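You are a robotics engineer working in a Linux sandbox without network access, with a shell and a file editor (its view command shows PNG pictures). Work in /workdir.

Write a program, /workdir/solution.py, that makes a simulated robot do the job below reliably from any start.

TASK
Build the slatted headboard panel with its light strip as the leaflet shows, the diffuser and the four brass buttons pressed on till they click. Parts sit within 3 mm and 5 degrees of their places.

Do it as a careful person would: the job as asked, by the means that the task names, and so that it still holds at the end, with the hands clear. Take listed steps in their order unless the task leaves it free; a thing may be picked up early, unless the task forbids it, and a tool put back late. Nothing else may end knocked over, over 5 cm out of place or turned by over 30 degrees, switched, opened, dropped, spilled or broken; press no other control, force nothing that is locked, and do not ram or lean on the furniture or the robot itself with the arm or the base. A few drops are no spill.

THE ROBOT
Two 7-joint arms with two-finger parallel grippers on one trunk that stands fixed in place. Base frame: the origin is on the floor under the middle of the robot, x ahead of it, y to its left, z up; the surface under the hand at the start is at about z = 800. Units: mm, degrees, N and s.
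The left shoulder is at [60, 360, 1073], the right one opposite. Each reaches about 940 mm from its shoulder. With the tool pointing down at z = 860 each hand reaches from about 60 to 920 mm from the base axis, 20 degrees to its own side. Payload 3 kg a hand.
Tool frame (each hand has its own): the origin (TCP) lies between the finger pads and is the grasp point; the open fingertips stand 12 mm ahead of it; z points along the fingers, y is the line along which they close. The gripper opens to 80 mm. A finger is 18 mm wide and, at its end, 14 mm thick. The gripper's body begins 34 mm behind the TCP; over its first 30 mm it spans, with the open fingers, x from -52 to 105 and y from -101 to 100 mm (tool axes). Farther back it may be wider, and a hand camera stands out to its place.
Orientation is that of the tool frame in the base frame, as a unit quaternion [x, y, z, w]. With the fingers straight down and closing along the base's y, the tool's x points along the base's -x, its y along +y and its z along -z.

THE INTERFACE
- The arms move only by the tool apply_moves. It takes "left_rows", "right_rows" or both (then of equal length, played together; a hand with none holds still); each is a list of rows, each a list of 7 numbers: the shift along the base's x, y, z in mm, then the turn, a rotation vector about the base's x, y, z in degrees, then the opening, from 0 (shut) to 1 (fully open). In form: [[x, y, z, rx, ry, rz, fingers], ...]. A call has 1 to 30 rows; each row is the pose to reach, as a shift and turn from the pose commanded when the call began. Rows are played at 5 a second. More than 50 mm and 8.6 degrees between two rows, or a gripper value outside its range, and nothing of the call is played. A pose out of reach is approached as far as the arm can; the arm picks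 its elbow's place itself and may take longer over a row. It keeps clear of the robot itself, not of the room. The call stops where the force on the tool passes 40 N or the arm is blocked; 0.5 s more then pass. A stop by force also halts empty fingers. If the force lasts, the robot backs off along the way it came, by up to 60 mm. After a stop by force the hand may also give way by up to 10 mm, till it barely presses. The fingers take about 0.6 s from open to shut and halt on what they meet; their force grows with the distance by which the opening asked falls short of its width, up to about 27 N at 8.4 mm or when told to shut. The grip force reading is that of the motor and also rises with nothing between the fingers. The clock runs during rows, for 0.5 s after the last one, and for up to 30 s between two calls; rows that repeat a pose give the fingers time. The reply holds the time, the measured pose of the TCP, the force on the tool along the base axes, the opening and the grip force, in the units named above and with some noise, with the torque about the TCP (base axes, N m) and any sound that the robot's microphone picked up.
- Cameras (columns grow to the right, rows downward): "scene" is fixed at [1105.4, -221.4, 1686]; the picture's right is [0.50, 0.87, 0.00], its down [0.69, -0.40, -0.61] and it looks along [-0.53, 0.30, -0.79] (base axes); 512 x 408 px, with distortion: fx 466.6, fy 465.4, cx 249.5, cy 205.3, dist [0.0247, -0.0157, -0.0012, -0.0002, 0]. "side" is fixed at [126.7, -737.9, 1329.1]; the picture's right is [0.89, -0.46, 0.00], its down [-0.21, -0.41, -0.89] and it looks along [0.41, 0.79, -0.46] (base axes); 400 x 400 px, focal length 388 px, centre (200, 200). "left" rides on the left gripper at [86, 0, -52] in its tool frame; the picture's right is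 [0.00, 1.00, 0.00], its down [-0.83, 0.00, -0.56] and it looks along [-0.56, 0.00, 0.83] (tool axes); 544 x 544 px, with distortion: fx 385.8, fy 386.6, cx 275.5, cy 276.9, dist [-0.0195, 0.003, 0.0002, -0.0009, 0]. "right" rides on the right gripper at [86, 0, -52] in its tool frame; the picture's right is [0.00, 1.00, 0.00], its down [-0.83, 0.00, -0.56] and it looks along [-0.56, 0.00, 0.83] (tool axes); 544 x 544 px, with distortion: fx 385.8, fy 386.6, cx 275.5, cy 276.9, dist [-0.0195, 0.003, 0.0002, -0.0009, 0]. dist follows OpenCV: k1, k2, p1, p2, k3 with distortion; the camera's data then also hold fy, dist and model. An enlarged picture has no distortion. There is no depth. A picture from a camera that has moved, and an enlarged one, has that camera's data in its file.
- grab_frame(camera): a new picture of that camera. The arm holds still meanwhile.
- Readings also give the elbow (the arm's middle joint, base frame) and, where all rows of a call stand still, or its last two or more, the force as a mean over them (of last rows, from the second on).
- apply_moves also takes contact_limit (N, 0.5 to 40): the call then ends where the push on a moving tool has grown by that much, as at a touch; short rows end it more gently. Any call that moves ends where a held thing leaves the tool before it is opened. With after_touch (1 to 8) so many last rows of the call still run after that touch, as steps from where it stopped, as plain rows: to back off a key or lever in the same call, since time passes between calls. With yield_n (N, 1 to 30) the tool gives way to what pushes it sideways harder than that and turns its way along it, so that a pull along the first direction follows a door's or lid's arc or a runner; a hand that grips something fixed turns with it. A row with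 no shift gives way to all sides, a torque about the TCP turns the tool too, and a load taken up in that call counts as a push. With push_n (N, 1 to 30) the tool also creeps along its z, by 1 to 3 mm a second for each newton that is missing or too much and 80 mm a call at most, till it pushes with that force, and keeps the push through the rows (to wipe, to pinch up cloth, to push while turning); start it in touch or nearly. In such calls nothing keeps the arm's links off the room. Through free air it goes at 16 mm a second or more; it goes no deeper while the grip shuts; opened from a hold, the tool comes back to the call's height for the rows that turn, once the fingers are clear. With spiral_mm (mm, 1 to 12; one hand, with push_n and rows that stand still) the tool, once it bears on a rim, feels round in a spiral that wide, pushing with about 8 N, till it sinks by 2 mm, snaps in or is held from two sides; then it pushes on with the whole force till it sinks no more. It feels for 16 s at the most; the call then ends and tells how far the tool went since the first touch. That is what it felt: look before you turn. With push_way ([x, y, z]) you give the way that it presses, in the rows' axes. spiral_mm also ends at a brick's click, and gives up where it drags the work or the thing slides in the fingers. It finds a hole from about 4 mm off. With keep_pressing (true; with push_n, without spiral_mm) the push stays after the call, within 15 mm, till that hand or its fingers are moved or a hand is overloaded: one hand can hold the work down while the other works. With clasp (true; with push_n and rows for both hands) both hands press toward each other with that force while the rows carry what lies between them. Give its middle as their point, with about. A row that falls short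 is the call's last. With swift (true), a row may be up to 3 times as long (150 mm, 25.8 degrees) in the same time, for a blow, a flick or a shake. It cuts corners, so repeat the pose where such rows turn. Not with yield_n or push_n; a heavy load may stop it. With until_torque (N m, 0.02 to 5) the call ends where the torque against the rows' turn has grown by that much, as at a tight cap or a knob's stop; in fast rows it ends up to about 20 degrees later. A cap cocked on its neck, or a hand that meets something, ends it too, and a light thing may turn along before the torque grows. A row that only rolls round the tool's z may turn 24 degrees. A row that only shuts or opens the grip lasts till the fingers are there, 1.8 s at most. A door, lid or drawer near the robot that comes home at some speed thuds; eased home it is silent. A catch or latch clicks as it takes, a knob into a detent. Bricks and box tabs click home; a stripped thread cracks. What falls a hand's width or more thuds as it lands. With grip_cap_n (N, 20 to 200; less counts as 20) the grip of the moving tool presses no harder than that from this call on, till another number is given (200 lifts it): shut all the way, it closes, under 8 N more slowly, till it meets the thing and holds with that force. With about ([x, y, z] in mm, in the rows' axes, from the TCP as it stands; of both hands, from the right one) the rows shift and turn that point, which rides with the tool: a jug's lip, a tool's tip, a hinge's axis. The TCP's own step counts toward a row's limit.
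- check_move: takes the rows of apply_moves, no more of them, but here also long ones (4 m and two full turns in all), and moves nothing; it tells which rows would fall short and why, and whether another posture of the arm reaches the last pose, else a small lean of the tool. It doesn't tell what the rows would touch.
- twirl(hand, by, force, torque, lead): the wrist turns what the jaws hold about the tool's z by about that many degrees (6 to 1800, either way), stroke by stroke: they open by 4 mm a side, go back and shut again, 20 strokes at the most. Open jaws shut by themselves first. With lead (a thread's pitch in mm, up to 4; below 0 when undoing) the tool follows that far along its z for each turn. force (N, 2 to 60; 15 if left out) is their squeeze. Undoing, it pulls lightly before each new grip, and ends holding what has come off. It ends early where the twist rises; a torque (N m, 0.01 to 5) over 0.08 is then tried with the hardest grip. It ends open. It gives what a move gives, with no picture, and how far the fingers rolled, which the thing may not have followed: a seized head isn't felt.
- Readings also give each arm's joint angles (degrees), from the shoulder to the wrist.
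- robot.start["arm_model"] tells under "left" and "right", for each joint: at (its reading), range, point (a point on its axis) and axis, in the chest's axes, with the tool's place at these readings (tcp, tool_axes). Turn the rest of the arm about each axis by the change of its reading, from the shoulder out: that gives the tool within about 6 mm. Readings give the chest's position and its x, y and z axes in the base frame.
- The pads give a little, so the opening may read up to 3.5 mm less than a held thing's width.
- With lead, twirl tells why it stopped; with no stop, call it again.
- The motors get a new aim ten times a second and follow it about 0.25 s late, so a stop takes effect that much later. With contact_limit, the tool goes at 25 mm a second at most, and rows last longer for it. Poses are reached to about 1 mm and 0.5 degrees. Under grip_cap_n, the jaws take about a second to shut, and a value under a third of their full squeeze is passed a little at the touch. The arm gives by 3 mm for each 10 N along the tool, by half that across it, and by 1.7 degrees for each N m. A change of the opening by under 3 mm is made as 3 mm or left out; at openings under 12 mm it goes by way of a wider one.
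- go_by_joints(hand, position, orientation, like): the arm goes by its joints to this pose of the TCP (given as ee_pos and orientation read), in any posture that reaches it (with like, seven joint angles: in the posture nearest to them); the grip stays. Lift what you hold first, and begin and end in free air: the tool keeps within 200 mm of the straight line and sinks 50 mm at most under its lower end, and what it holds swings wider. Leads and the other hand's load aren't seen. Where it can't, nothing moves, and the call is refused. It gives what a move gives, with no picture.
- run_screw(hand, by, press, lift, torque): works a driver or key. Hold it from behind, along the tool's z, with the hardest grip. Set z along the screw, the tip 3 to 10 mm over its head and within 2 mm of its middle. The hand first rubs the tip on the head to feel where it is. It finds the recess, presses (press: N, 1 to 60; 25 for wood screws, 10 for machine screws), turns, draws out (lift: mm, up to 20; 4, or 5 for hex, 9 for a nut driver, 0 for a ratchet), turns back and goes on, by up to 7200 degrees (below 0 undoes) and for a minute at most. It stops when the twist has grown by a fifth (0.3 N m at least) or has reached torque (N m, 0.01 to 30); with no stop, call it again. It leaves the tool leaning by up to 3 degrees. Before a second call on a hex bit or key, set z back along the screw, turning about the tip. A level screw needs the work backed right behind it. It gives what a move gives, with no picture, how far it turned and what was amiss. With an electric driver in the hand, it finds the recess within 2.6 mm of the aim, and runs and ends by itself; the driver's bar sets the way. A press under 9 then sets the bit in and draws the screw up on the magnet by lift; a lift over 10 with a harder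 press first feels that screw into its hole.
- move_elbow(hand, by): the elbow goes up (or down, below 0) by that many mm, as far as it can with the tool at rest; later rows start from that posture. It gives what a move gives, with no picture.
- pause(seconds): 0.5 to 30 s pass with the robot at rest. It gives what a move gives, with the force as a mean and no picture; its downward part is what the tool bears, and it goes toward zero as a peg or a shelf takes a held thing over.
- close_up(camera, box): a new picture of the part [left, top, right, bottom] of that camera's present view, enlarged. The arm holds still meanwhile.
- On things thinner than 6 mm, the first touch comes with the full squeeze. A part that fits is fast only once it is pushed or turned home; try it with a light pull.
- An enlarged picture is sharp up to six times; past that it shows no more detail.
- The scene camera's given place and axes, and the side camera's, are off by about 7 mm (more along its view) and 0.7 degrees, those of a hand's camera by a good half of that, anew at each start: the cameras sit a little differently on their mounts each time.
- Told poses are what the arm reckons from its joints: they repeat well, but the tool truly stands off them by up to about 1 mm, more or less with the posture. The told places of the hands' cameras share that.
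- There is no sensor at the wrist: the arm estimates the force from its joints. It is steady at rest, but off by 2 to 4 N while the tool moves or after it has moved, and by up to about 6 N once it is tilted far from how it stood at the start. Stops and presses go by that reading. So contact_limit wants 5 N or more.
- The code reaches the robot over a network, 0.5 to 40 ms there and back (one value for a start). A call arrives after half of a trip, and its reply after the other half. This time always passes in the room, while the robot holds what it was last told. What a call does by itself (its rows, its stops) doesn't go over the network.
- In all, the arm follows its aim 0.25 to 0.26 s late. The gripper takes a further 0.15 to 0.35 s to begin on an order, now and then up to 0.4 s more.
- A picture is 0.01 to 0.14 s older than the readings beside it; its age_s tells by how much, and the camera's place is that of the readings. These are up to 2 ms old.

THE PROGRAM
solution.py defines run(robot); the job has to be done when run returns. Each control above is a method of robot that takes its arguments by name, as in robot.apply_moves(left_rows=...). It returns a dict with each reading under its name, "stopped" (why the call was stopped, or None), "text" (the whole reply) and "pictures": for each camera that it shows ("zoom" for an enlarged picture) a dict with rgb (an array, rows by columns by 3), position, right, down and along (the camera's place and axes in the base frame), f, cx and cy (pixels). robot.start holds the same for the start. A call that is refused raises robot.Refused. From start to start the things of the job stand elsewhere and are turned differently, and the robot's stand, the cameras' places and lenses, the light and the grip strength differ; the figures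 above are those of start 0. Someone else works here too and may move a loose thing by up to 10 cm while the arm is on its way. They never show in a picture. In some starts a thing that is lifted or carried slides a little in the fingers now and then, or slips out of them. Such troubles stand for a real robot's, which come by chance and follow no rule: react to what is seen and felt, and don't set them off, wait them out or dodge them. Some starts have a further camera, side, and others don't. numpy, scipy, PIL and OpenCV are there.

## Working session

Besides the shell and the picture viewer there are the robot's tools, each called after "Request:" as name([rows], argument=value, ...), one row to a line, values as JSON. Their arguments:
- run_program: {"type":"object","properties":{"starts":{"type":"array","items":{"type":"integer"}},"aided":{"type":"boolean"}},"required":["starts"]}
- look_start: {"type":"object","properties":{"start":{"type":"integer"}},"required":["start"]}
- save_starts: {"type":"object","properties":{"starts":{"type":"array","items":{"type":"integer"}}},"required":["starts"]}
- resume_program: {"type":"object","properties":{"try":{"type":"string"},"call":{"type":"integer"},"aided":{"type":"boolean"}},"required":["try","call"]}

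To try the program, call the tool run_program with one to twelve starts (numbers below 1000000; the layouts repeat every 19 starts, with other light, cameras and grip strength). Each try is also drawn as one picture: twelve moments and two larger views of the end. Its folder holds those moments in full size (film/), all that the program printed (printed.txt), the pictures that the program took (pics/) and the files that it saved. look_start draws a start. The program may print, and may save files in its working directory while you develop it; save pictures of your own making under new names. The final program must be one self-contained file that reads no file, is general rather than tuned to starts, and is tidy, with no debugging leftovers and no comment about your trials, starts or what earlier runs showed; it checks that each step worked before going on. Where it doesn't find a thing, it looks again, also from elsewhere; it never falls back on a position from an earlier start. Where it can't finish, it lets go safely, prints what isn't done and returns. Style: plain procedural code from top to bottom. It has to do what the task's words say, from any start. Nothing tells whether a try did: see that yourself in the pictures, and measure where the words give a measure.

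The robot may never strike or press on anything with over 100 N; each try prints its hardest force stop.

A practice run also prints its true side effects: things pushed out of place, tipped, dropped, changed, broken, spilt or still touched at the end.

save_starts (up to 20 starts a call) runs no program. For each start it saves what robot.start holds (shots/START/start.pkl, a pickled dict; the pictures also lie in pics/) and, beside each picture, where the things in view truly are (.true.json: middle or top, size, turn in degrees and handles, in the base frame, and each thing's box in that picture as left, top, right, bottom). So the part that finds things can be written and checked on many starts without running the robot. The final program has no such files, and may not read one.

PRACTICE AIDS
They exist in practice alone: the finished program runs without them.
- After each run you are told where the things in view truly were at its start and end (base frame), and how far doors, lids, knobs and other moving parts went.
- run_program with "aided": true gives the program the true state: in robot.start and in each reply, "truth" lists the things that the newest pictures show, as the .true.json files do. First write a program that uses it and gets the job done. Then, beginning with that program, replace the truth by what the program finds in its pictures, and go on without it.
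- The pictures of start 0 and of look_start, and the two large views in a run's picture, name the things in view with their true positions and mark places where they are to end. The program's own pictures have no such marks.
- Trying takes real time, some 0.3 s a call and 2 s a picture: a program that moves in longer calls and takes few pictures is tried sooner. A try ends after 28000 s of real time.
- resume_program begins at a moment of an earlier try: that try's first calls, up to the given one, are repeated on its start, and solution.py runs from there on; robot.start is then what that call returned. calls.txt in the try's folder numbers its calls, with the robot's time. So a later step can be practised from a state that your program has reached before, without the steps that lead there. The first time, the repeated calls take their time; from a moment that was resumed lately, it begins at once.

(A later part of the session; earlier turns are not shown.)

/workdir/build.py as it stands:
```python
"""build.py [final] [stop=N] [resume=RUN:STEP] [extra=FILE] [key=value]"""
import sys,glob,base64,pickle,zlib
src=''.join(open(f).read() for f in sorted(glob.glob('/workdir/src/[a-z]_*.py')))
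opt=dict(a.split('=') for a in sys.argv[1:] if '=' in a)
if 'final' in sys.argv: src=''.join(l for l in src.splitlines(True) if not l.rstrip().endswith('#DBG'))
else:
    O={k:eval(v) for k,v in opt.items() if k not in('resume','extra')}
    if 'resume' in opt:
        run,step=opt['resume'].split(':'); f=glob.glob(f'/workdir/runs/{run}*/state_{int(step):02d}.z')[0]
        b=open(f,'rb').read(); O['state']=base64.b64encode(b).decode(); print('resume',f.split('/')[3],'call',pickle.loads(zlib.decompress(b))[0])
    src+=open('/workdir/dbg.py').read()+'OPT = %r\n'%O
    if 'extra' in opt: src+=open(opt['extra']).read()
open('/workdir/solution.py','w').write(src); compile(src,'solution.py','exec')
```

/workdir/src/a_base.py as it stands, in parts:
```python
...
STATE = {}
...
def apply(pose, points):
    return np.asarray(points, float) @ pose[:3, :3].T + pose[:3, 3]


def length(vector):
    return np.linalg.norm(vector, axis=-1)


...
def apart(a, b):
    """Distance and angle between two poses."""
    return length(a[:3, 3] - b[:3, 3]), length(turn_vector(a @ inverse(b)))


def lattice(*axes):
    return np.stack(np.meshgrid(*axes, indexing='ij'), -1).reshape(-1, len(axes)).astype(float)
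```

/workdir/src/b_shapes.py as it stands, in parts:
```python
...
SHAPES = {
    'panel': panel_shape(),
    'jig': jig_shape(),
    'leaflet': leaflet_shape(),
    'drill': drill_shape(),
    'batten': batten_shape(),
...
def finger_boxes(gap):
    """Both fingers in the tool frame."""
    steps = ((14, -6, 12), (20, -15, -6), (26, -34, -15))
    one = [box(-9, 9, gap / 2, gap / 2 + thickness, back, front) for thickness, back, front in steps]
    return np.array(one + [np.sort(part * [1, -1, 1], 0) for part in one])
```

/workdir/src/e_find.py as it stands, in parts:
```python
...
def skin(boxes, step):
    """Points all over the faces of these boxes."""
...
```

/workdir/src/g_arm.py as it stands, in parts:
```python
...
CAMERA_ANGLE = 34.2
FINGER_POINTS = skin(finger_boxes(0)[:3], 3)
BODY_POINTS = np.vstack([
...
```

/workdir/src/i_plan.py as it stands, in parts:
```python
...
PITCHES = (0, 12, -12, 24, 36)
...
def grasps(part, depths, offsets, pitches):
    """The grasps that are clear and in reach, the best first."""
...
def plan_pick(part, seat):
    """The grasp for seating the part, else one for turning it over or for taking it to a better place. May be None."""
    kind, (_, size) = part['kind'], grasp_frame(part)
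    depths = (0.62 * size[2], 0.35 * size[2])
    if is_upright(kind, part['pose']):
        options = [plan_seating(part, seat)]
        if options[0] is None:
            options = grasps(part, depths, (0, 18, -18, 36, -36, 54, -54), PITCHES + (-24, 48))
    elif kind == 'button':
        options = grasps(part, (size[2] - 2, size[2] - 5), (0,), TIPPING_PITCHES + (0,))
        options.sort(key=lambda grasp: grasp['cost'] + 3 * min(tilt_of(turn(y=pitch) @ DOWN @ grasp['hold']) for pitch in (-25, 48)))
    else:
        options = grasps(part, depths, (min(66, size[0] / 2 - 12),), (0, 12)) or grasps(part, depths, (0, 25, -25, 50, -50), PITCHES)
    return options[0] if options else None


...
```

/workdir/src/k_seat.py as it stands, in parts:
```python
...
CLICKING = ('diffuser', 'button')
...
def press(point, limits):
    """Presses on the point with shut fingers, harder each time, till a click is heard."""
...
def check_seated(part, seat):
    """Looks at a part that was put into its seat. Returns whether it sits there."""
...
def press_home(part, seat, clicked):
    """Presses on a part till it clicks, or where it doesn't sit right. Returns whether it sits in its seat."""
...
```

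```bash
cd /workdir; cat src/k_seat.py src/z_run.py; cat off.py tools.py
```

```text
# ---------------------------------------------------------------- seating the parts
# For each kind: how far above its seat it first meets what takes it.

ENTRY = {'batten': 14, 'channel': 14, 'strip': 5, 'diffuser': 6, 'oak slat': 14, 'walnut slat': 14, 'rail': 48, 'button': 10}
CLICKING = ('diffuser', 'button')
RAIL_RELEASE = 11  # the slats stop the fingers this high; from there a rail slides down its dowels


def hover(hand, part, pose):
    """Brings the held part to this pose as exactly as the arm can."""
    tool = pose @ inverse(part['hold'])
    for rise in (0, 1.5, 0):
        move(hand, [shift(z=rise) @ tool], 15)
        miss = (tool_pose(hand) @ part['hold'] - pose)[:2, 3]
        if length(miss) < 0.4:
            break
    dbg('  hover miss', miss)  #DBG


def feel_in(hand, part, goal):
    """Feels round for the seat with a light push. Returns how high above the goal the part stays."""
    play(hand, [STATE['aim'][hand]] * 2, push_n=8, spiral_mm=3, push_way=[0, 0, -1])
    STATE['aim'][hand] = tool_pose(hand)
    dbg('  felt', (tool_pose(hand) @ part['hold'] - goal)[:3, 3], reading(hand, 'force'), STATE['reply']['stopped'], dbg_text())  #DBG
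    return height_over(hand, part, goal)


def seat_part(hand, part, seat):
    """Puts the held part into its seat and lets go. Returns whether it was let go there."""
    kind = part['kind']
    for attempt in range(4):
        if not carry(hand, part, shift(z=ENTRY[kind] + 22) @ seat) or measure_hold(hand, part) is None:
            return False
        aim = seat @ turn(z=(0, 0, 0.5, -0.5)[attempt])
        aim = dbg_offset(aim, kind, attempt)  #DBG
        goal = shift(z=RAIL_RELEASE * (kind == 'rail')) @ aim
        hover(hand, part, shift(z=ENTRY[kind] + 2.5) @ aim)
        height = lower(hand, part, goal)
        if height > 0.45 * min(ENTRY[kind], 5) + 2.5 * (kind == 'button') and is_held(hand, part):
            height = feel_in(hand, part, goal)
        if not still_held(hand, part):
            return False
        if height < 0.45 * min(ENTRY[kind], 5) + 2.5 * (kind == 'button'):
            let_go(hand, part, 3.5)
            del part['width']
            return True
        move(hand, [shift(z=ENTRY[kind] + 22 - height) @ STATE['aim'][hand]], 10)
    return False


def press(point, limits):
    """Presses on the point with shut fingers, harder each time, till a click is heard."""
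    maps, clicks = obstacles(), STATE['clicks']
    options = [(hand, shift(*point) @ turn(z=yaw) @ shift(z=12) @ DOWN) for hand in HANDS for yaw in range(0, 360, 45)]
    options = [(hand, tool) for hand, tool in options if reach(hand, tool) > 15 and clearance(maps, hand, shift(z=9) @ tool, 0) > 0]
    if not options:
        return
    hand, tool = min(options, key=lambda option: 200 * (option[0] != STATE['hand']) + apart(option[1], STATE['aim'][option[0]])[1])
    take_turn(hand)
    STATE['opening'][hand] = 0
    if travel(hand, shift(z=30) @ tool) and move(hand, [shift(z=8) @ tool]):
        for limit in limits:
            if STATE['clicks'] == clicks:
                move(hand, [shift(z=-14) @ tool], 2, contact_limit=limit)
                dbg('  press', limit, tool_pose(hand)[2, 3] - 12 - point[2], reading(hand, 'force'))  #DBG
        back_off(hand)


def check_seated(part, seat):
    """Looks at a part that was put into its seat. Returns whether it sits there."""
    kind = part['kind']
    distance = max(0.9 * SHAPES[kind]['size'][0] + 60, 150)
    views = edge_views(kind, look(looking_hand(seat[:3, 3]), seat[:3, 3], [(distance, -40, 28), (distance, 40, 28)]))
    others = neighbours(part)
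    pose = fit_pose(views, kind, seat, (1.5, 1, 2.5, 2, 1, 0.5 * (kind != 'button')), others)
    values = support(views, kind, pose, others)[0]
    part['pose'], part['clarity'] = pose, values.sum() / (len(values) + 2)
    dbg_check(views, part, seat)  #DBG
    dbg('  seated', kind, (pose - seat)[:3, 3], turn_vector(pose @ inverse(seat)), part['clarity'])  #DBG
    distance, angle = apart(pose, seat)
    return part['clarity'] > 0.55 and distance < 2.6 and angle < 4


def press_home(part, seat, clicked):
    """Presses on a part till it clicks, or where it doesn't sit right. Returns whether it sits in its seat."""
    kind = part['kind']
    top = apply(seat, [0, -5 * (kind == 'rail'), SHAPES[kind]['size'][2] / 2])
    part['pose'] = seat
    if kind in CLICKING and not clicked:
        press(top, (16, 26, 34))
    if check_seated(part, seat):
        return True
    if part['clarity'] > 0.55 and length((part['pose'] - seat)[:2, 3]) < 2.5:
        press(top, (16, 26) if kind in CLICKING else (10,))
        return check_seated(part, seat)
    return False


def install(kind, seat):
    """Finds a part of this kind and puts it into the seat. Returns whether it sits there."""
    for _ in range(10):
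        part = locate(kind, seat)
        if part is None:
            return False
        part['failures'] = part.get('failures', 0) + 1
        grasp = plan_pick(part, seat)
        if grasp is None: dbg('NO GRASP', kind)  #DBG
        if grasp is None or not pick(part, grasp):
            continue
        for _ in range(2 * (kind != 'button' and length(part['hold'][:2, 3]) > 40)):
            if is_upright(kind, DOWN @ part['hold']) or not hand_over(STATE['hand'], part):
                break
        hand, clicks = STATE['hand'], STATE['clicks']
        if not is_held(hand, part):
            continue
        goal = best_goal(hand, part['hold'], equal_poses(kind, seat), part['width'], seat_maps(part))[0]
        if goal is not None and suits_seat(part) and seat_part(hand, part, goal):
            part['placed'] = press_home(part, goal, STATE['clicks'] > clicks)
            if part['placed']:
                return True
        elif is_held(hand, part):
            part['failures'] -= 1
            put_aside(hand, part, seat)
    return False


def suits_seat(part):
    """Whether the part is held from above, and not too deep for its seat."""
    kind = part['kind']
    tips = apply(inverse(part['hold']), [(-9, 0, 12), (9, 0, 12)])
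    depth = SHAPES[kind]['size'][2] / 2 - tips[:, 2].min()
    return tilt_of(DOWN @ part['hold']) < 38 and depth < GRASPS[kind][0][0] + 1.8 and abs(part['hold'][1, 2]) < 0.1


# ---------------------------------------------------------------- the job, in the leaflet's order

STEPS = ([('batten', shift(x, 0, 10) @ turn(z=90)) for x in (45, -45)]
         + [('channel', shift(z=15)), ('strip', shift(z=24.3)), ('diffuser', shift(z=28.5))]
         + [('oak slat', shift(0, notch * NOTCH_PITCH, 19.5)) for notch in (-3, -1, 1, 3)]
         + [('walnut slat', shift(0, notch * NOTCH_PITCH, 19.5)) for notch in (-2, 2)]
         + [('rail', shift(88 * way, 0, 19) @ turn(z=90 * way)) for way in (1, -1)]
         + [('button', shift(x, y, 45.5)) for x, y in TALL_DOWELS])


def true_seat(kind, seat):
    """The strip and the diffuser go where the channel has come to lie."""
    if kind not in ('strip', 'diffuser'):
        return seat
    base = parts_of('channel' if kind == 'strip' else 'strip')[0]['pose']
    return shift(*base[:2, 3], seat[2, 3]) @ turn(z=heading(base[:, 0]))


def begin(robot):
    STATE.update({'robot': robot, 'reply': robot.start, 'hand': 'left', 'clicks': 0, 'tint': {}, 'last seen': {},
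                  'fixed': [], 'screens': [], 'parts': [], 'clutter': np.full(MAP_CELLS, TABLE_LEVEL, np.float32),
                  'frame': {hand: np.eye(4) for hand in HANDS}, 'mount': {hand: np.eye(4) for hand in HANDS},
                  'opening': {hand: 80 for hand in HANDS}})
    STATE['aim'] = {hand: tool_pose(hand) for hand in HANDS}


def run(robot):
    begin(robot)
    left_to_do = list(STEPS)
    first = dbg_resume(); del left_to_do[:first or 0]  #DBG
    if survey():
        while left_to_do:
            if dbg_checkpoint(len(STEPS) - len(left_to_do)): return  #DBG
            kind, seat = left_to_do[0]
            if not install(kind, true_seat(kind, seat)):
                break
            del left_to_do[0]
    for hand in HANDS:
        park(hand)
    dbg_checkpoint(len(STEPS) - len(left_to_do), True)  #DBG
    if left_to_do:
        print('Not done:', ', '.join(kind for kind, _ in left_to_do))
import glob,time
import tools
from tools import *
for f in sorted(glob.glob('/workdir/src/[a-z]_*.py')): exec(compile(open(f).read(),f,'exec'))
np.set_printoptions(precision=2,suppress=True,linewidth=200)
CAMT=shift(86,0,-52); CAMT[:3,:3]=np.array([[0,1,0],[-0.8268,0,-0.5625],[-0.5625,0,0.8268]]).T
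def mk(h,p,g):
    v=make_view(h,p,None,g); v['tool']=v['told']@inverse(CAMT); v['rgb']=p['rgb']; return v
def draw(v,things,scale=1.0,others=()):
    im=cv2.resize(v['rgb'],None,fx=scale,fy=scale,interpolation=cv2.INTER_CUBIC)
    for t in things:
        E=visible_edges(v,t['kind'],t['pose'],others)
        for a in project(v,apply(t['pose'],E[:,:3])): cv2.circle(im,(int((a[0]+.5)*scale),int((a[1]+.5)*scale)),0 if scale<1.4 else 1,(0,255,0),-1)
    return im
KIND={'notched batten':'batten','oak capping rail':'rail','walnut slat':'walnut slat','oak slat':'oak slat','aluminium light channel':'channel','light strip':'strip','opal diffuser':'diffuser','brass cover button':'button'}
import os
CAL=pickle.load(open('/workdir/v/cal.pkl','rb')) if os.path.exists('/workdir/v/cal.pkl') else None
def setup(l):
    S=tools.survey(l); STATE['mount'],P=CAL[l]; STATE['frame']={h:inverse(P[h]) for h in HANDS}
    STATE['tint']={h:board_colour(views(S,'cal',h)) for h in HANDS}; STATE['parts']=[]; STATE['fixed']=[make_thing(k,np.eye(4)) for k in('panel','jig')]
    return S
def views(S,tag,h=None): return [mk(hh,p,g) for t,hh,p,g in S['log'] if t==tag and h in(None,hh)]
def compare(S,th):
    c=[(length(np.array(t['centre'])-S['C']-th['pose'][:3,3]),i) for i,t in enumerate(S['T']) if KIND[t['name']]==th['kind']]
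    d,i=min(c); t=S['T'][i]
    return i,d,th['pose'][:3,3]-(np.array(t['centre'])-S['C']),tilt_of(th['pose']),t['tilt']
import zlib
def dbg(*a): print(*a)
def dbg_part(*a): pass
def dbg_parts(*a): pass
def restore(run,step):
    f=glob.glob(f'/workdir/runs/{run}*/state_{int(step):02d}.z')[0]
    c,i,d=pickle.loads(zlib.decompress(open(f,'rb').read())); STATE.clear(); STATE.update(d); return c
def rview(run,n,gap=80):
    f=glob.glob(f'/workdir/runs/{run}*/pics/{n:03d}_*.png')[0]
    return mk(f[:-4].split('_')[-1],pic(f),gap)
def rnums(run): return [int(f.split('/')[-1].split('_')[0]) for f in pics(run)]
import pickle, json, numpy as np, cv2, glob
from PIL import Image
def load(s): return pickle.load(open(f'/workdir/shots/{s}/start.pkl','rb'))
def truth(s):
    out={}
    for f in glob.glob(f'/workdir/shots/{s}/pics/*.true.json'):
        for t in json.load(open(f))['things']:
            out[(t['name'],tuple(t['centre']))]=t
    return sorted(out.values(),key=lambda t:(t['name'],t['centre']))
def sheet(ims,cols,name,scale=1):
    ims=[cv2.resize(i,None,fx=scale,fy=scale,interpolation=cv2.INTER_CUBIC) if scale!=1 else i for i in ims]
    h=max(i.shape[0] for i in ims); w=max(i.shape[1] for i in ims)
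    rows=(len(ims)+cols-1)//cols
    S=np.zeros((rows*h,cols*w,3),np.uint8)
    for k,i in enumerate(ims):
        if i.ndim==2: i=np.dstack([i]*3)
        S[(k//cols)*h:(k//cols)*h+i.shape[0],(k%cols)*w:(k%cols)*w+i.shape[1]]=i
    Image.fromarray(S).save(name)
def rd(f): return np.array(Image.open(f).convert('RGB'))
def pics(run): return [f for f in sorted(glob.glob(f'/workdir/runs/{run}*/pics/*.png')) if '/000_' not in f]
def pic(f):
    p=json.load(open(f[:-4]+'.json'))
    for k in('position','right','down','along','dist'):
        if k in p: p[k]=np.array(p[k],float)
    p['rgb']=rd(f); return p
def survey(l):
    return pickle.load(open(glob.glob(f'/workdir/runs/00[789]_start{l+19}/survey.pkl')[0],'rb'))
```

```bash
cd /workdir; cp -r src v/src_012; python - <<'E'
import re
def sub(f,a,b,n=1):
    s=open(f).read(); assert s.count(a)>=1,(f,a); open(f,'w').write(s.replace(a,b) if n==0 else s.replace(a,b,n))
sub('src/b_shapes.py',"steps = ((14, -6, 12), (20, -15, -6), (26, -34, -15))","steps = ((14, -6, 12), (18, -15, -6), (22, -24, -15), (26, -34, -24))")
sub('src/g_arm.py',"skin(finger_boxes(0)[:3], 3)","skin(finger_boxes(0)[:4], 3)")
sub('src/i_plan.py',"""    depths = (0.62 * size[2], 0.35 * size[2])
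""","""    depths = (0.62 * size[2], 0.35 * size[2])
    offsets = (0,) if kind == 'button' else (18, -18, 54, -54)
""")
sub('src/i_plan.py',"options = grasps(part, depths, (0, 18, -18, 36, -36, 54, -54), PITCHES + (-24, 48))","options = grasps(part, depths, offsets, PITCHES + (-24, 48))")
sub('src/i_plan.py',"options = grasps(part, depths, (min(66, size[0] / 2 - 12),), (0, 12)) or grasps(part, depths, (0, 25, -25, 50, -50), PITCHES)",
 "options = grasps(part, depths, (66 if size[0] == 160 else 54,), (0, 12)) or grasps(part, depths, offsets, PITCHES)")
sub('src/k_seat.py',"""    distance, angle = apart(pose, seat)
    return part['clarity'] > 0.55 and distance < 2.6 and angle < 4
""","""    corners = lattice(*[(-0.5, 0.5)] * 3) * SHAPES[kind]['size']
    return part['clarity'] > 0.55 and length(apply(pose, corners) - apply(seat, corners)).max() < 2.9
""")
sub('src/k_seat.py',"(1.5, 1, 2.5, 2, 1, 0.5 * (kind != 'button'))","(1.5, 1, 2.5, 1, 1, 0.5 * (kind != 'button'))")
s=open('src/k_seat.py').read()
a=s.index('def press_home'); b=s.index('def install')
s=s[:a]+'''def press_home(part, seat, clicks):
    """Presses on a part that has yet to click, or doesn't sit right. Returns whether it is home."""
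    kind = part['kind']
    top = apply(seat, [0, -5 * (kind == 'rail'), SHAPES[kind]['size'][2] / 2])
    part['pose'] = seat
    for attempt in range(2):
        if kind in CLICKING and STATE['clicks'] == clicks:
            press(top, (16, 26, 34))
        elif attempt:
            press(top, (10,))
        if check_seated(part, seat) and (kind not in CLICKING or STATE['clicks'] > clicks):
            return True
        if part['clarity'] < 0.55 or length((part['pose'] - seat)[:2, 3]) > 2.5:
            break
    return False


'''+s[b:]
s=s.replace("press_home(part, goal, STATE['clicks'] > clicks)","press_home(part, goal, clicks)")
open('src/k_seat.py','w').write(s)
E
grep -n "finger_boxes" src/*.py; cat runs/012*/log.txt | head -120
```

```text
src/b_shapes.py:158:def finger_boxes(gap):
src/c_fit.py:54:    seen &= ~behind(points, eye, view['tool'], finger_boxes(view['gap'] + 1), 1)
src/g_arm.py:6:FINGER_POINTS = skin(finger_boxes(0)[:4], 3)
[5] leaflet [166.21  17.64 -24.  ]
[15] calibrated left 5 [ 3.27 -1.3  -0.53 -0.28 -0.09 -0.3   0.96  1.54 -0.21 -0.01 -0.01  0.27] 0.2
[19] drill [184.88 381.05 184.06]
[23] scan oak(-57,274|0.91) wal(44,275|0.85) oak(-108,274|0.84) oak(-6,274|0.77) oak(95,274|0.77) wal(-159,275|0.77) cha(-91,449|0.74)
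[34] calibrated right 5 [-2.23 -4.13  5.04  0.12 -0.01 -0.04  0.38  1.69 -0.15 -0.01  0.01  0.54] 0.15
[38] scan oak(-57,274|0.91) wal(44,275|0.85) oak(-108,274|0.84) oak(-6,274|0.77) oak(95,274|0.77) wal(-159,275|0.77) cha(-91,449|0.74) rai(-28,-371|0.94) dif(-158,-87|0.93) rai(-28,-309|0.89) bat(-28,-199|0.89) bat(-28,-252|0.88) but(47,-463|0.75) but(76,-416|0.82) but(39,-424|0.87) but(-87,-485|0.76)
[43] scan oak(-57,274|0.91) wal(44,275|0.85) oak(-108,274|0.84) oak(-6,274|0.77) oak(95,274|0.77) wal(-159,275|0.77) cha(-91,449|0.74) rai(-28,-371|0.94) dif(-158,-87|0.93) rai(-28,-309|0.89) bat(-28,-199|0.89) bat(-28,-252|0.88) but(47,-463|0.75) but(76,-416|0.82) but(39,-424|0.87) but(-87,-485|0.76) str(-158,87|0.97)
[43] leaflet [166.62  16.26 -24.  ]
[43] ==== step 0 batten cpu 72
[47] inspect batten [ -27.5 -200.3   -1.3] yaw 0.0 tilt 0.3 clarity 0.76
[49] pick batten left cost 4.23 play 9 hold [-18.   0.   5.] pitch 0.0 fix [0.27 0.5  0.16] 0.27 support 0.76 301
[52]   gap 21.8
[55]   hold change [-0.28  0.02  0.28] [ 0.05 -0.02 -0.07] merit 0.67 9
[57]   hover miss [0.33 0.09]
[58]   lowered [0.73 0.3  0.96] [1.2, 0.8, 4.1] False
[64]   seated batten [0.4  0.11 0.8 ] [ 0.07 -0.53 -0.04] 0.68
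[64] ==== step 1 batten cpu 80
[68] inspect batten [ -27.2 -253.2   -1.5] yaw 0.1 tilt 0.2 clarity 0.80
[70] pick batten left cost 14.96 play 9 hold [ 0.  0. 15.] pitch 0.0 fix [0.01 0.31 0.23] 0.23 support 0.76 333
[73]   gap 0.0
[79] inspect batten [ -27.2 -253.    -1.3] yaw 0.0 tilt 0.2 clarity 0.78
[81] pick batten left cost 13.98 play 9 hold [ 0.  0. 15.] pitch 0.0 fix [-0.38  0.01 -0.01] 0.22 support 0.68 334
[84]   gap 0.0
[90] inspect batten [ -27.3 -253.2   -1.1] yaw -0.0 tilt 0.2 clarity 0.78
[92] pick batten left cost 43.12 play 9 hold [-18.  -0.  13.] pitch 0.0 fix [-0.28  0.62 -0.26] 0.12 support 0.72 336
[95]   gap 21.4
[96] SHORT left [ -10. -253.   57.] 1.1 0.3 stopped in row 4 (left hand): the held thing left the tool; the commanded pose is now the measured one [7.8, 39.2, 46.4, 106.8, -37.2, 50.0, -107.3] 129.24
[96] LOST batten [ -27.48 -252.71   42.92] 0.0
[102] scan oak(-57,274|0.91) wal(44,275|0.85) oak(-108,274|0.84) oak(-6,274|0.77) oak(95,274|0.77) wal(-159,275|0.77) cha(-91,449|0.74) rai(-28,-371|0.94) dif(-158,-87|0.93) rai(-28,-309|0.89) but(47,-463|0.75) but(76,-416|0.82) but(39,-424|0.87) but(-87,-485|0.76) str(-158,87|0.97) bat(-25,-253|0.75)
[106] inspect batten [ -26.4 -253.1   -0.9] yaw -0.3 tilt 0.3 clarity 0.77
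[108] pick batten left cost 41.27 play 9 hold [-18.  -0.  13.] pitch 0.0 fix [-0.02  0.18 -0.13] 0.36 support 0.73 334
[111]   gap 21.4
[114]   hold change [0.49 0.1  1.47] [0.01 0.02 0.03] merit 0.76 9
[115]   hover miss [-0.14 -0.09]
[116]   lowered [-0.11  0.05  1.23] [-0.9, 0.8, 5.3] False
[122]   seated batten [ 0.14 -0.24  0.49] [-0.   -0.79 -0.05] 0.7
[122] ==== step 2 channel cpu 113
[126] inspect channel [-91.6 448.9  -1.9] yaw 158.2 tilt 1.1 clarity 0.72
[128] pick channel left cost 2.01 play 16 hold [-8.  0.  9.] pitch 0.0 fix [-0.06 -0.3  -0.19] 0.48 support 0.93 179
[131]   gap 19.4
[134]   hold change [-0.56 -0.41  0.13] [ 0.25 -0.39 -0.03] merit 0.83 1.2
[135]   hover miss [-0.18  0.28]
[136]   lowered [0.12 0.34 0.29] [0.4, -1.2, -0.1] True
[142]   seated channel [-0.48  0.36  0.07] [ 1.43 -0.33 -0.16] 0.81
[142] ==== step 3 strip cpu 119
[146] inspect strip [-158.3   87.6   -5.2] yaw 90.0 tilt 1.1 clarity 0.97
[149] pick strip right cost 9.69 play 16 hold [-15.    0.   12.8] pitch 0.0 fix [-0.1  -0.99 -0.01] 0.21 support 0.94 130
[152]   gap 10.9
[155]   hold change [-0.22 -0.82 -1.82] [0.02 2.69 0.09] merit 0.87 1.2
[158]   hover miss [-0.21  0.35]
[159]   lowered [0.7  0.06 0.51] [-0.2, -1.5, 5.2] False
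[165]   seated strip [ 0.49 -0.21 -0.35] [ 3.29 -0.12 -0.08] 0.95
[165] ==== step 4 diffuser cpu 121
[169] inspect diffuser [-158.   -87.9   -7.3] yaw 90.0 tilt 0.0 clarity 0.84
[172] pick diffuser left cost 7.33 play 16 hold [-8.  -0.   9.5] pitch 0.0 fix [-0.64 -0.19  0.37] 0.19 support 0.99 76
[175]   gap 19.4
[178]   hold change [-0.09 -0.33 -0.32] [-0.18 -0.04  0.04] merit 0.92 1.2
[179]   hover miss [0.08 0.02]
[180]   lowered [0.5  0.46 0.51] [0.2, -0.3, 4.1] False
[185]   SOUND ['heard: snap']
[185]   press 16 0.01 [-0.5, 0.3, 0.2]
[190]   seated diffuser [ 0.26 -0.48  0.08] [ 0.55 -0.03  0.15] 0.96
[190] ==== step 5 oak slat cpu 122
[194] inspect oak slat [ -5.8 275.3   2.1] yaw 89.9 tilt 1.1 clarity 0.79
[196] pick oak slat left cost 1.61 play 16 hold [-8.   0.  13.5] pitch 0.0 fix [ 0.62  0.09 -0.35] 0.14 support 0.91 75
[199]   gap 19.4
[202]   hold change [-0.26  0.56  0.12] [ 0.1   0.25 -0.1 ] merit 0.83 1.2
[203]   hover miss [-0.15  0.17]
[204]   lowered [ 0.24  0.37 -0.58] [0.4, -0.7, 0.1] False
[210]   seated oak slat [-0.13  0.06 -0.16] [-2.07  0.04 -0.32] 0.91
[210] ==== step 6 oak slat cpu 129
[212] UNWIND left [-19.6, 8.9, 58.5, 128.4, -10.7, 47.6, -33.2] [31.1, 4.7, 7.2, 128.5, -1.4, 47.0, -39.6] (np.float64(0.5844808455632098), np.float64(0.28102039536001594))
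[217] inspect oak slat [-57. 275.   2.] yaw 89.9 tilt 1.3 clarity 0.79
[219] pick oak slat left cost 2.31 play 16 hold [-8.   0.  13.5] pitch 0.0 fix [-0.7  -0.26  0.14] 0.32 support 0.93 76
[222]   gap 19.4
[225]   hold change [ 0.14 -0.14 -0.07] [ 0.06 -0.31  0.01] merit 0.8 1.2
[226]   hover miss [-0.13  0.24]
[227]   lowered [ 0.57 -0.04 -0.28] [-1.3, 0.0, 2.4] False
[233]   seated oak slat [0.37 1.34 0.08] [ 0.1  -0.01 -0.04] 0.84
[233] ==== step 7 oak slat cpu 135
```

```bash
cd /workdir; python build.py
```

```text
(no output)
```

Request:
run_program(starts=[41,45,20,19,23,37])

```text
start 41: the program ran to its end; ended at 884 s after 454 calls; force stops 0; side effects: none; picture: runs/013_start41/film.png
truly, at the start (base frame, mm): notched batten middle [452.0, -70.0, 822.0], turned 0.0 degrees; oak capping rail middle [452.0, -180.0, 831.0], turned 0.0 degrees; notched batten middle [452.0, -123.0, 822.0], turned 0.0 degrees; oak capping rail middle [452.0, -242.0, 831.0], turned 0.0 degrees; walnut slat middle [322.0, 405.0, 825.0], turned 0.0 degrees; oak slat middle [373.0, 405.0, 825.0], turned 0.0 degrees; oak slat middle [424.0, 405.0, 825.0], turned 0.0 degrees; oak slat middle [475.0, 405.0, 825.0], turned 0.0 degrees; walnut slat middle [526.0, 405.0, 825.0], turned 0.0 degrees; oak slat middle [577.0, 405.0, 825.0], turned 0.0 degrees; aluminium light channel middle [390.0, 579.0, 821.0], turned 68.0 degrees; light strip middle [322.0, 218.0, 817.0], turned 0.0 degrees; opal diffuser middle [322.0, 42.0, 816.0], turned 0.0 degrees; brass cover button middle [519.0, -295.0, 819.0], turned 117.0 degrees; brass cover button middle [393.0, -356.0, 807.0], turned 53.0 degrees; brass cover button middle [556.0, -287.0, 819.0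], turned 44.0 degrees
truly, at the end (base frame, mm): notched batten middle [525.0, 129.0, 834.0], turned -90.0 degrees; oak capping rail middle [317.0, 251.0, 823.0], turned 90.0 degrees; notched batten middle [435.0, 129.0, 834.0], turned -90.0 degrees; oak capping rail middle [567.0, 129.0, 843.0], turned 90.0 degrees; walnut slat middle [480.0, 202.0, 842.0], turned 90.0 degrees; oak slat middle [480.0, 238.0, 842.0], turned 90.0 degrees; oak slat middle [480.0, 94.0, 842.0], turned 90.0 degrees; oak slat middle [480.0, 21.0, 842.0], turned -90.0 degrees; walnut slat middle [480.0, 57.0, 842.0], turned 90.0 degrees; oak slat middle [480.0, 165.0, 842.0], turned -90.0 degrees; aluminium light channel middle [480.0, 129.0, 838.0], turned 90.0 degrees; light strip middle [480.0, 129.0, 847.0], turned 90.0 degrees; opal diffuser middle [480.0, 129.0, 852.0], turned 90.0 degrees; brass cover button middle [519.0, -295.0, 819.0], turned 117.0 degrees; brass cover button middle [393.0, -356.0, 807.0], turned 53.0 degrees; brass cover button middle [556.0, -287.0, 819.0], turned 44.0 degrees
Not done: rail, button, button, button, button

start 45: the program ran to its end; ended at 786 s after 447 calls; force stops 0; side effects: none; picture: runs/013_start45/film.png
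truly, at the start (base frame, mm): notched batten middle [552.0, -220.0, 822.0], turned 0.0 degrees; oak capping rail middle [552.0, -330.0, 831.0], turned 0.0 degrees; notched batten middle [513.0, -262.0, 822.0], turned -2.0 degrees; oak capping rail middle [552.0, -392.0, 831.0], turned 0.0 degrees; walnut slat middle [422.0, 255.0, 825.0], turned 0.0 degrees; oak slat middle [473.0, 255.0, 825.0], turned 0.0 degrees; oak slat middle [524.0, 255.0, 825.0], turned 0.0 degrees; oak slat middle [575.0, 255.0, 825.0], turned 0.0 degrees; walnut slat middle [626.0, 255.0, 825.0], turned 0.0 degrees; oak slat middle [737.0, 305.0, 810.0], turned -177.0 degrees; aluminium light channel middle [450.0, 402.0, 821.0], turned -120.0 degrees; light strip middle [422.0, 68.0, 817.0], turned 0.0 degrees; opal diffuser middle [422.0, -108.0, 816.0], turned 0.0 degrees; brass cover button middle [475.0, -465.0, 819.0], turned -71.0 degrees; brass cover button middle [738.0, -302.0, 807.0], turned -126.0 degrees; brass cover button middle [466.0, -505.0, 807.0], turned 135.0 degrees
truly, at the end (base frame, mm): notched batten middle [625.0, -21.0, 834.0], turned -90.0 degrees; oak capping rail middle [668.0, -21.0, 843.0], turned 90.0 degrees; notched batten middle [535.0, -20.0, 834.0], turned -90.0 degrees; oak capping rail middle [493.0, -20.0, 843.0], turned -90.0 degrees; walnut slat middle [581.0, 52.0, 842.0], turned 90.0 degrees; oak slat middle [581.0, 15.0, 842.0], turned 90.0 degrees; oak slat middle [580.0, -56.0, 842.0], turned 90.0 degrees; oak slat middle [580.0, -129.0, 842.0], turned 90.0 degrees; walnut slat middle [580.0, -93.0, 842.0], turned 90.0 degrees; oak slat middle [581.0, 88.0, 842.0], turned -90.0 degrees; aluminium light channel middle [581.0, -20.0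, 838.0], turned -90.0 degrees; light strip middle [581.0, -20.0, 847.0], turned 90.0 degrees; opal diffuser middle [581.0, -20.0, 852.0], turned 90.0 degrees; brass cover button middle [488.0, 89.0, 870.0], turned -116.0 degrees; brass cover button middle [487.0, -131.0, 870.0], turned 129.0 degrees; brass cover button middle [674.0, 89.0, 870.0], turned -32.0 degrees

start 20: the program ran to its end; ended at 995 s after 555 calls; force stops 2, the hardest at 40 N; side effects: glue gun tipped; glue gun was pushed out of place; picture: runs/013_start20/film.png
truly, at the start (base frame, mm): notched batten middle [452.0, -220.0, 822.0], turned 0.0 degrees; oak capping rail middle [452.0, -330.0, 831.0], turned 0.0 degrees; notched batten middle [452.0, -273.0, 822.0], turned 0.0 degrees; oak capping rail middle [452.0, -392.0, 831.0], turned 0.0 degrees; walnut slat middle [312.0, 319.0, 825.0], turned -15.0 degrees; oak slat middle [580.0, 376.0, 825.0], turned -167.0 degrees; oak slat middle [424.0, 255.0, 825.0], turned 0.0 degrees; oak slat middle [475.0, 255.0, 825.0], turned 0.0 degrees; walnut slat middle [526.0, 255.0, 825.0], turned 0.0 degrees; oak slat middle [662.0, 228.0, 820.0], turned 80.0 degrees; aluminium light channel middle [457.0, 435.0, 820.0], turned -27.0 degrees; light strip middle [322.0, 68.0, 817.0], turned 0.0 degrees; opal diffuser middle [322.0, -108.0, 816.0], turned 0.0 degrees; brass cover button middle [604.0, -505.0, 809.0], turned -152.0 degrees; brass cover button middle [625.0, -268.0, 807.0], turned -131.0 degrees; brass cover button middle [468.0, -489.0, 809.0], turned -176.0 degrees
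truly, at the end (base frame, mm): notched batten middle [525.0, -20.0, 834.0], turned -90.0 degrees; oak capping rail middle [567.0, -19.0, 843.0], turned 90.0 degrees; notched batten middle [435.0, -20.0, 834.0], turned 90.0 degrees; oak capping rail middle [392.0, -20.0, 843.0], turned -90.0 degrees; walnut slat middle [480.0, 52.0, 842.0], turned -90.0 degrees; oak slat middle [480.0, 88.0, 842.0], turned -90.0 degrees; oak slat middle [480.0, -56.0, 842.0], turned 90.0 degrees; oak slat middle [480.0, -128.0, 842.0], turned -90.0 degrees; walnut slat middle [480.0, -92.0, 842.0], turned -90.0 degrees; oak slat middle [480.0, 16.0, 842.0], turned -90.0 degrees; aluminium light channel middle [480.0, -20.0, 838.0], turned -90.0 degrees; light strip middle [480.0, -20.0, 847.0], turned 90.0 degrees; opal diffuser middle [480.0, -20.0, 852.0], turned 90.0 degrees; brass cover button middle [601.0, -504.0, 807.0], turned -158.0 degrees; brass cover button middle [387.0, -130.0, 870.0], turned 141.0 degrees; brass cover button middle [386.0, 90.0, 870.0], turned 29.0 degrees
Not done: button, button

start 19: the program ran to its end; ended at 396 s after 216 calls; force stops 0; side effects: none; picture: runs/013_start19/film.png
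truly, at the start (base frame, mm): notched batten middle [552.0, -70.0, 822.0], turned 0.0 degrees; oak capping rail middle [552.0, -180.0, 831.0], turned 0.0 degrees; notched batten middle [552.0, -123.0, 822.0], turned 0.0 degrees; oak capping rail middle [552.0, -242.0, 831.0], turned 0.0 degrees; walnut slat middle [422.0, 405.0, 825.0], turned 0.0 degrees; oak slat middle [473.0, 405.0, 825.0], turned 0.0 degrees; oak slat middle [524.0, 405.0, 825.0], turned 0.0 degrees; oak slat middle [575.0, 405.0, 825.0], turned 0.0 degrees; walnut slat middle [626.0, 405.0, 825.0], turned 0.0 degrees; oak slat middle [725.0, 431.0, 823.0], turned -144.0 degrees; aluminium light channel middle [598.0, 589.0, 819.0], turned 57.0 degrees; light strip middle [422.0, 218.0, 817.0], turned 0.0 degrees; opal diffuser middle [422.0, 42.0, 816.0], turned 0.0 degrees; brass cover button middle [533.0, -284.0, 819.0], turned 178.0 degrees; brass cover button middle [477.0, -341.0, 807.0], turned 106.0 degrees; brass cover button middle [746.0, -177.0, 807.0], turned 73.0 degrees
truly, at the end (base frame, mm): notched batten middle [625.0, 131.0, 834.0], turned 90.0 degrees; oak capping rail middle [553.0, -173.0, 823.0], turned 2.0 degrees; notched batten middle [535.0, 131.0, 834.0], turned 90.0 degrees; oak capping rail middle [552.0, -242.0, 831.0], turned 0.0 degrees; walnut slat middle [422.0, 405.0, 825.0], turned 0.0 degrees; oak slat middle [473.0, 405.0, 825.0], turned 0.0 degrees; oak slat middle [524.0, 405.0, 825.0], turned 0.0 degrees; oak slat middle [575.0, 405.0, 825.0], turned 0.0 degrees; walnut slat middle [626.0, 405.0, 825.0], turned 0.0 degrees; oak slat middle [725.0, 431.0, 823.0], turned -144.0 degrees; aluminium light channel middle [580.0, 132.0, 838.0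], turned 90.0 degrees; light strip middle [580.0, 132.0, 847.0], turned 90.0 degrees; opal diffuser middle [580.0, 132.0, 852.0], turned 90.0 degrees; brass cover button middle [533.0, -284.0, 819.0], turned 178.0 degrees; brass cover button middle [477.0, -341.0, 807.0], turned 106.0 degrees; brass cover button middle [746.0, -177.0, 807.0], turned 73.0 degrees
Not done: diffuser, oak slat, oak slat, oak slat, oak slat, walnut slat, walnut slat, rail, rail, button, button, button, button

start 23: the program ran to its end; ended at 763 s after 431 calls; force stops 0; side effects: none; picture: runs/013_start23/film.png
truly, at the start (base frame, mm): notched batten middle [602.0, -70.0, 822.0], turned 0.0 degrees; oak capping rail middle [602.0, -180.0, 831.0], turned 0.0 degrees; notched batten middle [643.0, -121.0, 822.0], turned -178.0 degrees; oak capping rail middle [602.0, -242.0, 831.0], turned 0.0 degrees; walnut slat middle [472.0, 405.0, 825.0], turned 0.0 degrees; oak slat middle [523.0, 405.0, 825.0], turned 0.0 degrees; oak slat middle [574.0, 405.0, 825.0], turned 0.0 degrees; oak slat middle [625.0, 405.0, 825.0], turned 0.0 degrees; walnut slat middle [676.0, 405.0, 825.0], turned 0.0 degrees; oak slat middle [727.0, 405.0, 825.0], turned 0.0 degrees; aluminium light channel middle [522.0, 530.0, 821.0], turned -102.0 degrees; light strip middle [472.0, 218.0, 817.0], turned 0.0 degrees; opal diffuser middle [472.0, 42.0, 816.0], turned 0.0 degrees; brass cover button middle [780.0, -202.0, 807.0], turned -162.0 degrees; brass cover button middle [694.0, -314.0, 819.0], turned 136.0 degrees; brass cover button middle [622.0, -335.0, 807.0], turned 79.0 degrees
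truly, at the end (base frame, mm): notched batten middle [675.0, 130.0, 834.0], turned 90.0 degrees; oak capping rail middle [717.0, 129.0, 843.0], turned 90.0 degrees; notched batten middle [585.0, 130.0, 834.0], turned 90.0 degrees; oak capping rail middle [542.0, 130.0, 843.0], turned -91.0 degrees; walnut slat middle [631.0, 202.0, 842.0], turned -90.0 degrees; oak slat middle [631.0, 238.0, 842.0], turned -90.0 degrees; oak slat middle [630.0, 94.0, 842.0], turned -90.0 degrees; oak slat middle [629.0, 22.0, 842.0], turned -90.0 degrees; walnut slat middle [629.0, 58.0, 842.0], turned -90.0 degrees; oak slat middle [631.0, 166.0, 842.0], turned -90.0 degrees; aluminium light channel middle [630.0, 130.0, 838.0], turned -90.0 degrees; light strip middle [630.0, 130.0, 847.0], turned 90.0 degrees; opal diffuser middle [630.0, 130.0, 852.0], turned 91.0 degrees; brass cover button middle [722.0, 19.0, 870.0], turned 92.0 degrees; brass cover button middle [723.0, 239.0, 870.0], turned -162.0 degrees; brass cover button middle [536.0, 20.0, 870.0], turned -132.0 degrees

start 37: the program ran to its end; ended at 922 s after 447 calls; force stops 9, the hardest at 46 N; side effects: none; picture: runs/013_start37/film.png
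truly, at the start (base frame, mm): notched batten middle [452.0, -170.0, 822.0], turned 0.0 degrees; oak capping rail middle [444.0, -269.0, 831.0], turned 179.0 degrees; notched batten middle [424.0, -213.0, 822.0], turned -3.0 degrees; oak capping rail middle [452.0, -342.0, 831.0], turned 0.0 degrees; walnut slat middle [322.0, 305.0, 825.0], turned 0.0 degrees; oak slat middle [373.0, 305.0, 825.0], turned 0.0 degrees; oak slat middle [424.0, 305.0, 825.0], turned 0.0 degrees; oak slat middle [475.0, 305.0, 825.0], turned 0.0 degrees; walnut slat middle [526.0, 305.0, 825.0], turned 0.0 degrees; oak slat middle [671.0, 323.0, 820.0], turned -101.0 degrees; aluminium light channel middle [402.0, 508.0, 810.0], turned 91.0 degrees; light strip middle [322.0, 118.0, 817.0], turned 0.0 degrees; opal diffuser middle [322.0, -58.0, 816.0], turned 0.0 degrees; brass cover button middle [380.0, -460.0, 807.0], turned -30.0 degrees; brass cover button middle [399.0, -414.0, 819.0], turned -116.0 degrees; brass cover button middle [339.0, -437.0, 807.0], turned -137.0 degrees
truly, at the end (base frame, mm): notched batten middle [525.0, 30.0, 834.0], turned -90.0 degrees; oak capping rail middle [443.0, -270.0, 831.0], turned 180.0 degrees; notched batten middle [435.0, 30.0, 834.0], turned 90.0 degrees; oak capping rail middle [452.0, -342.0, 831.0], turned 0.0 degrees; walnut slat middle [322.0, 305.0, 825.0], turned 0.0 degrees; oak slat middle [449.0, -200.0, 852.0], turned -90.0 degrees; oak slat middle [479.0, -79.0, 842.0], turned -90.0 degrees; oak slat middle [448.0, -200.0, 825.0], turned -90.0 degrees; walnut slat middle [526.0, 305.0, 825.0], turned 0.0 degrees; oak slat middle [314.0, -90.0, 825.0], turned 0.0 degrees; aluminium light channel middle [480.0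, 30.0, 838.0], turned 90.0 degrees; light strip middle [480.0, 30.0, 847.0], turned -90.0 degrees; opal diffuser middle [480.0, 30.0, 852.0], turned 90.0 degrees; brass cover button middle [380.0, -460.0, 807.0], turned -30.0 degrees; brass cover button middle [399.0, -414.0, 819.0], turned -116.0 degrees; brass cover button middle [339.0, -437.0, 807.0], turned -137.0 degrees
Not done: oak slat, oak slat, oak slat, oak slat, walnut slat, walnut slat, rail, rail, button, button, button, button
```

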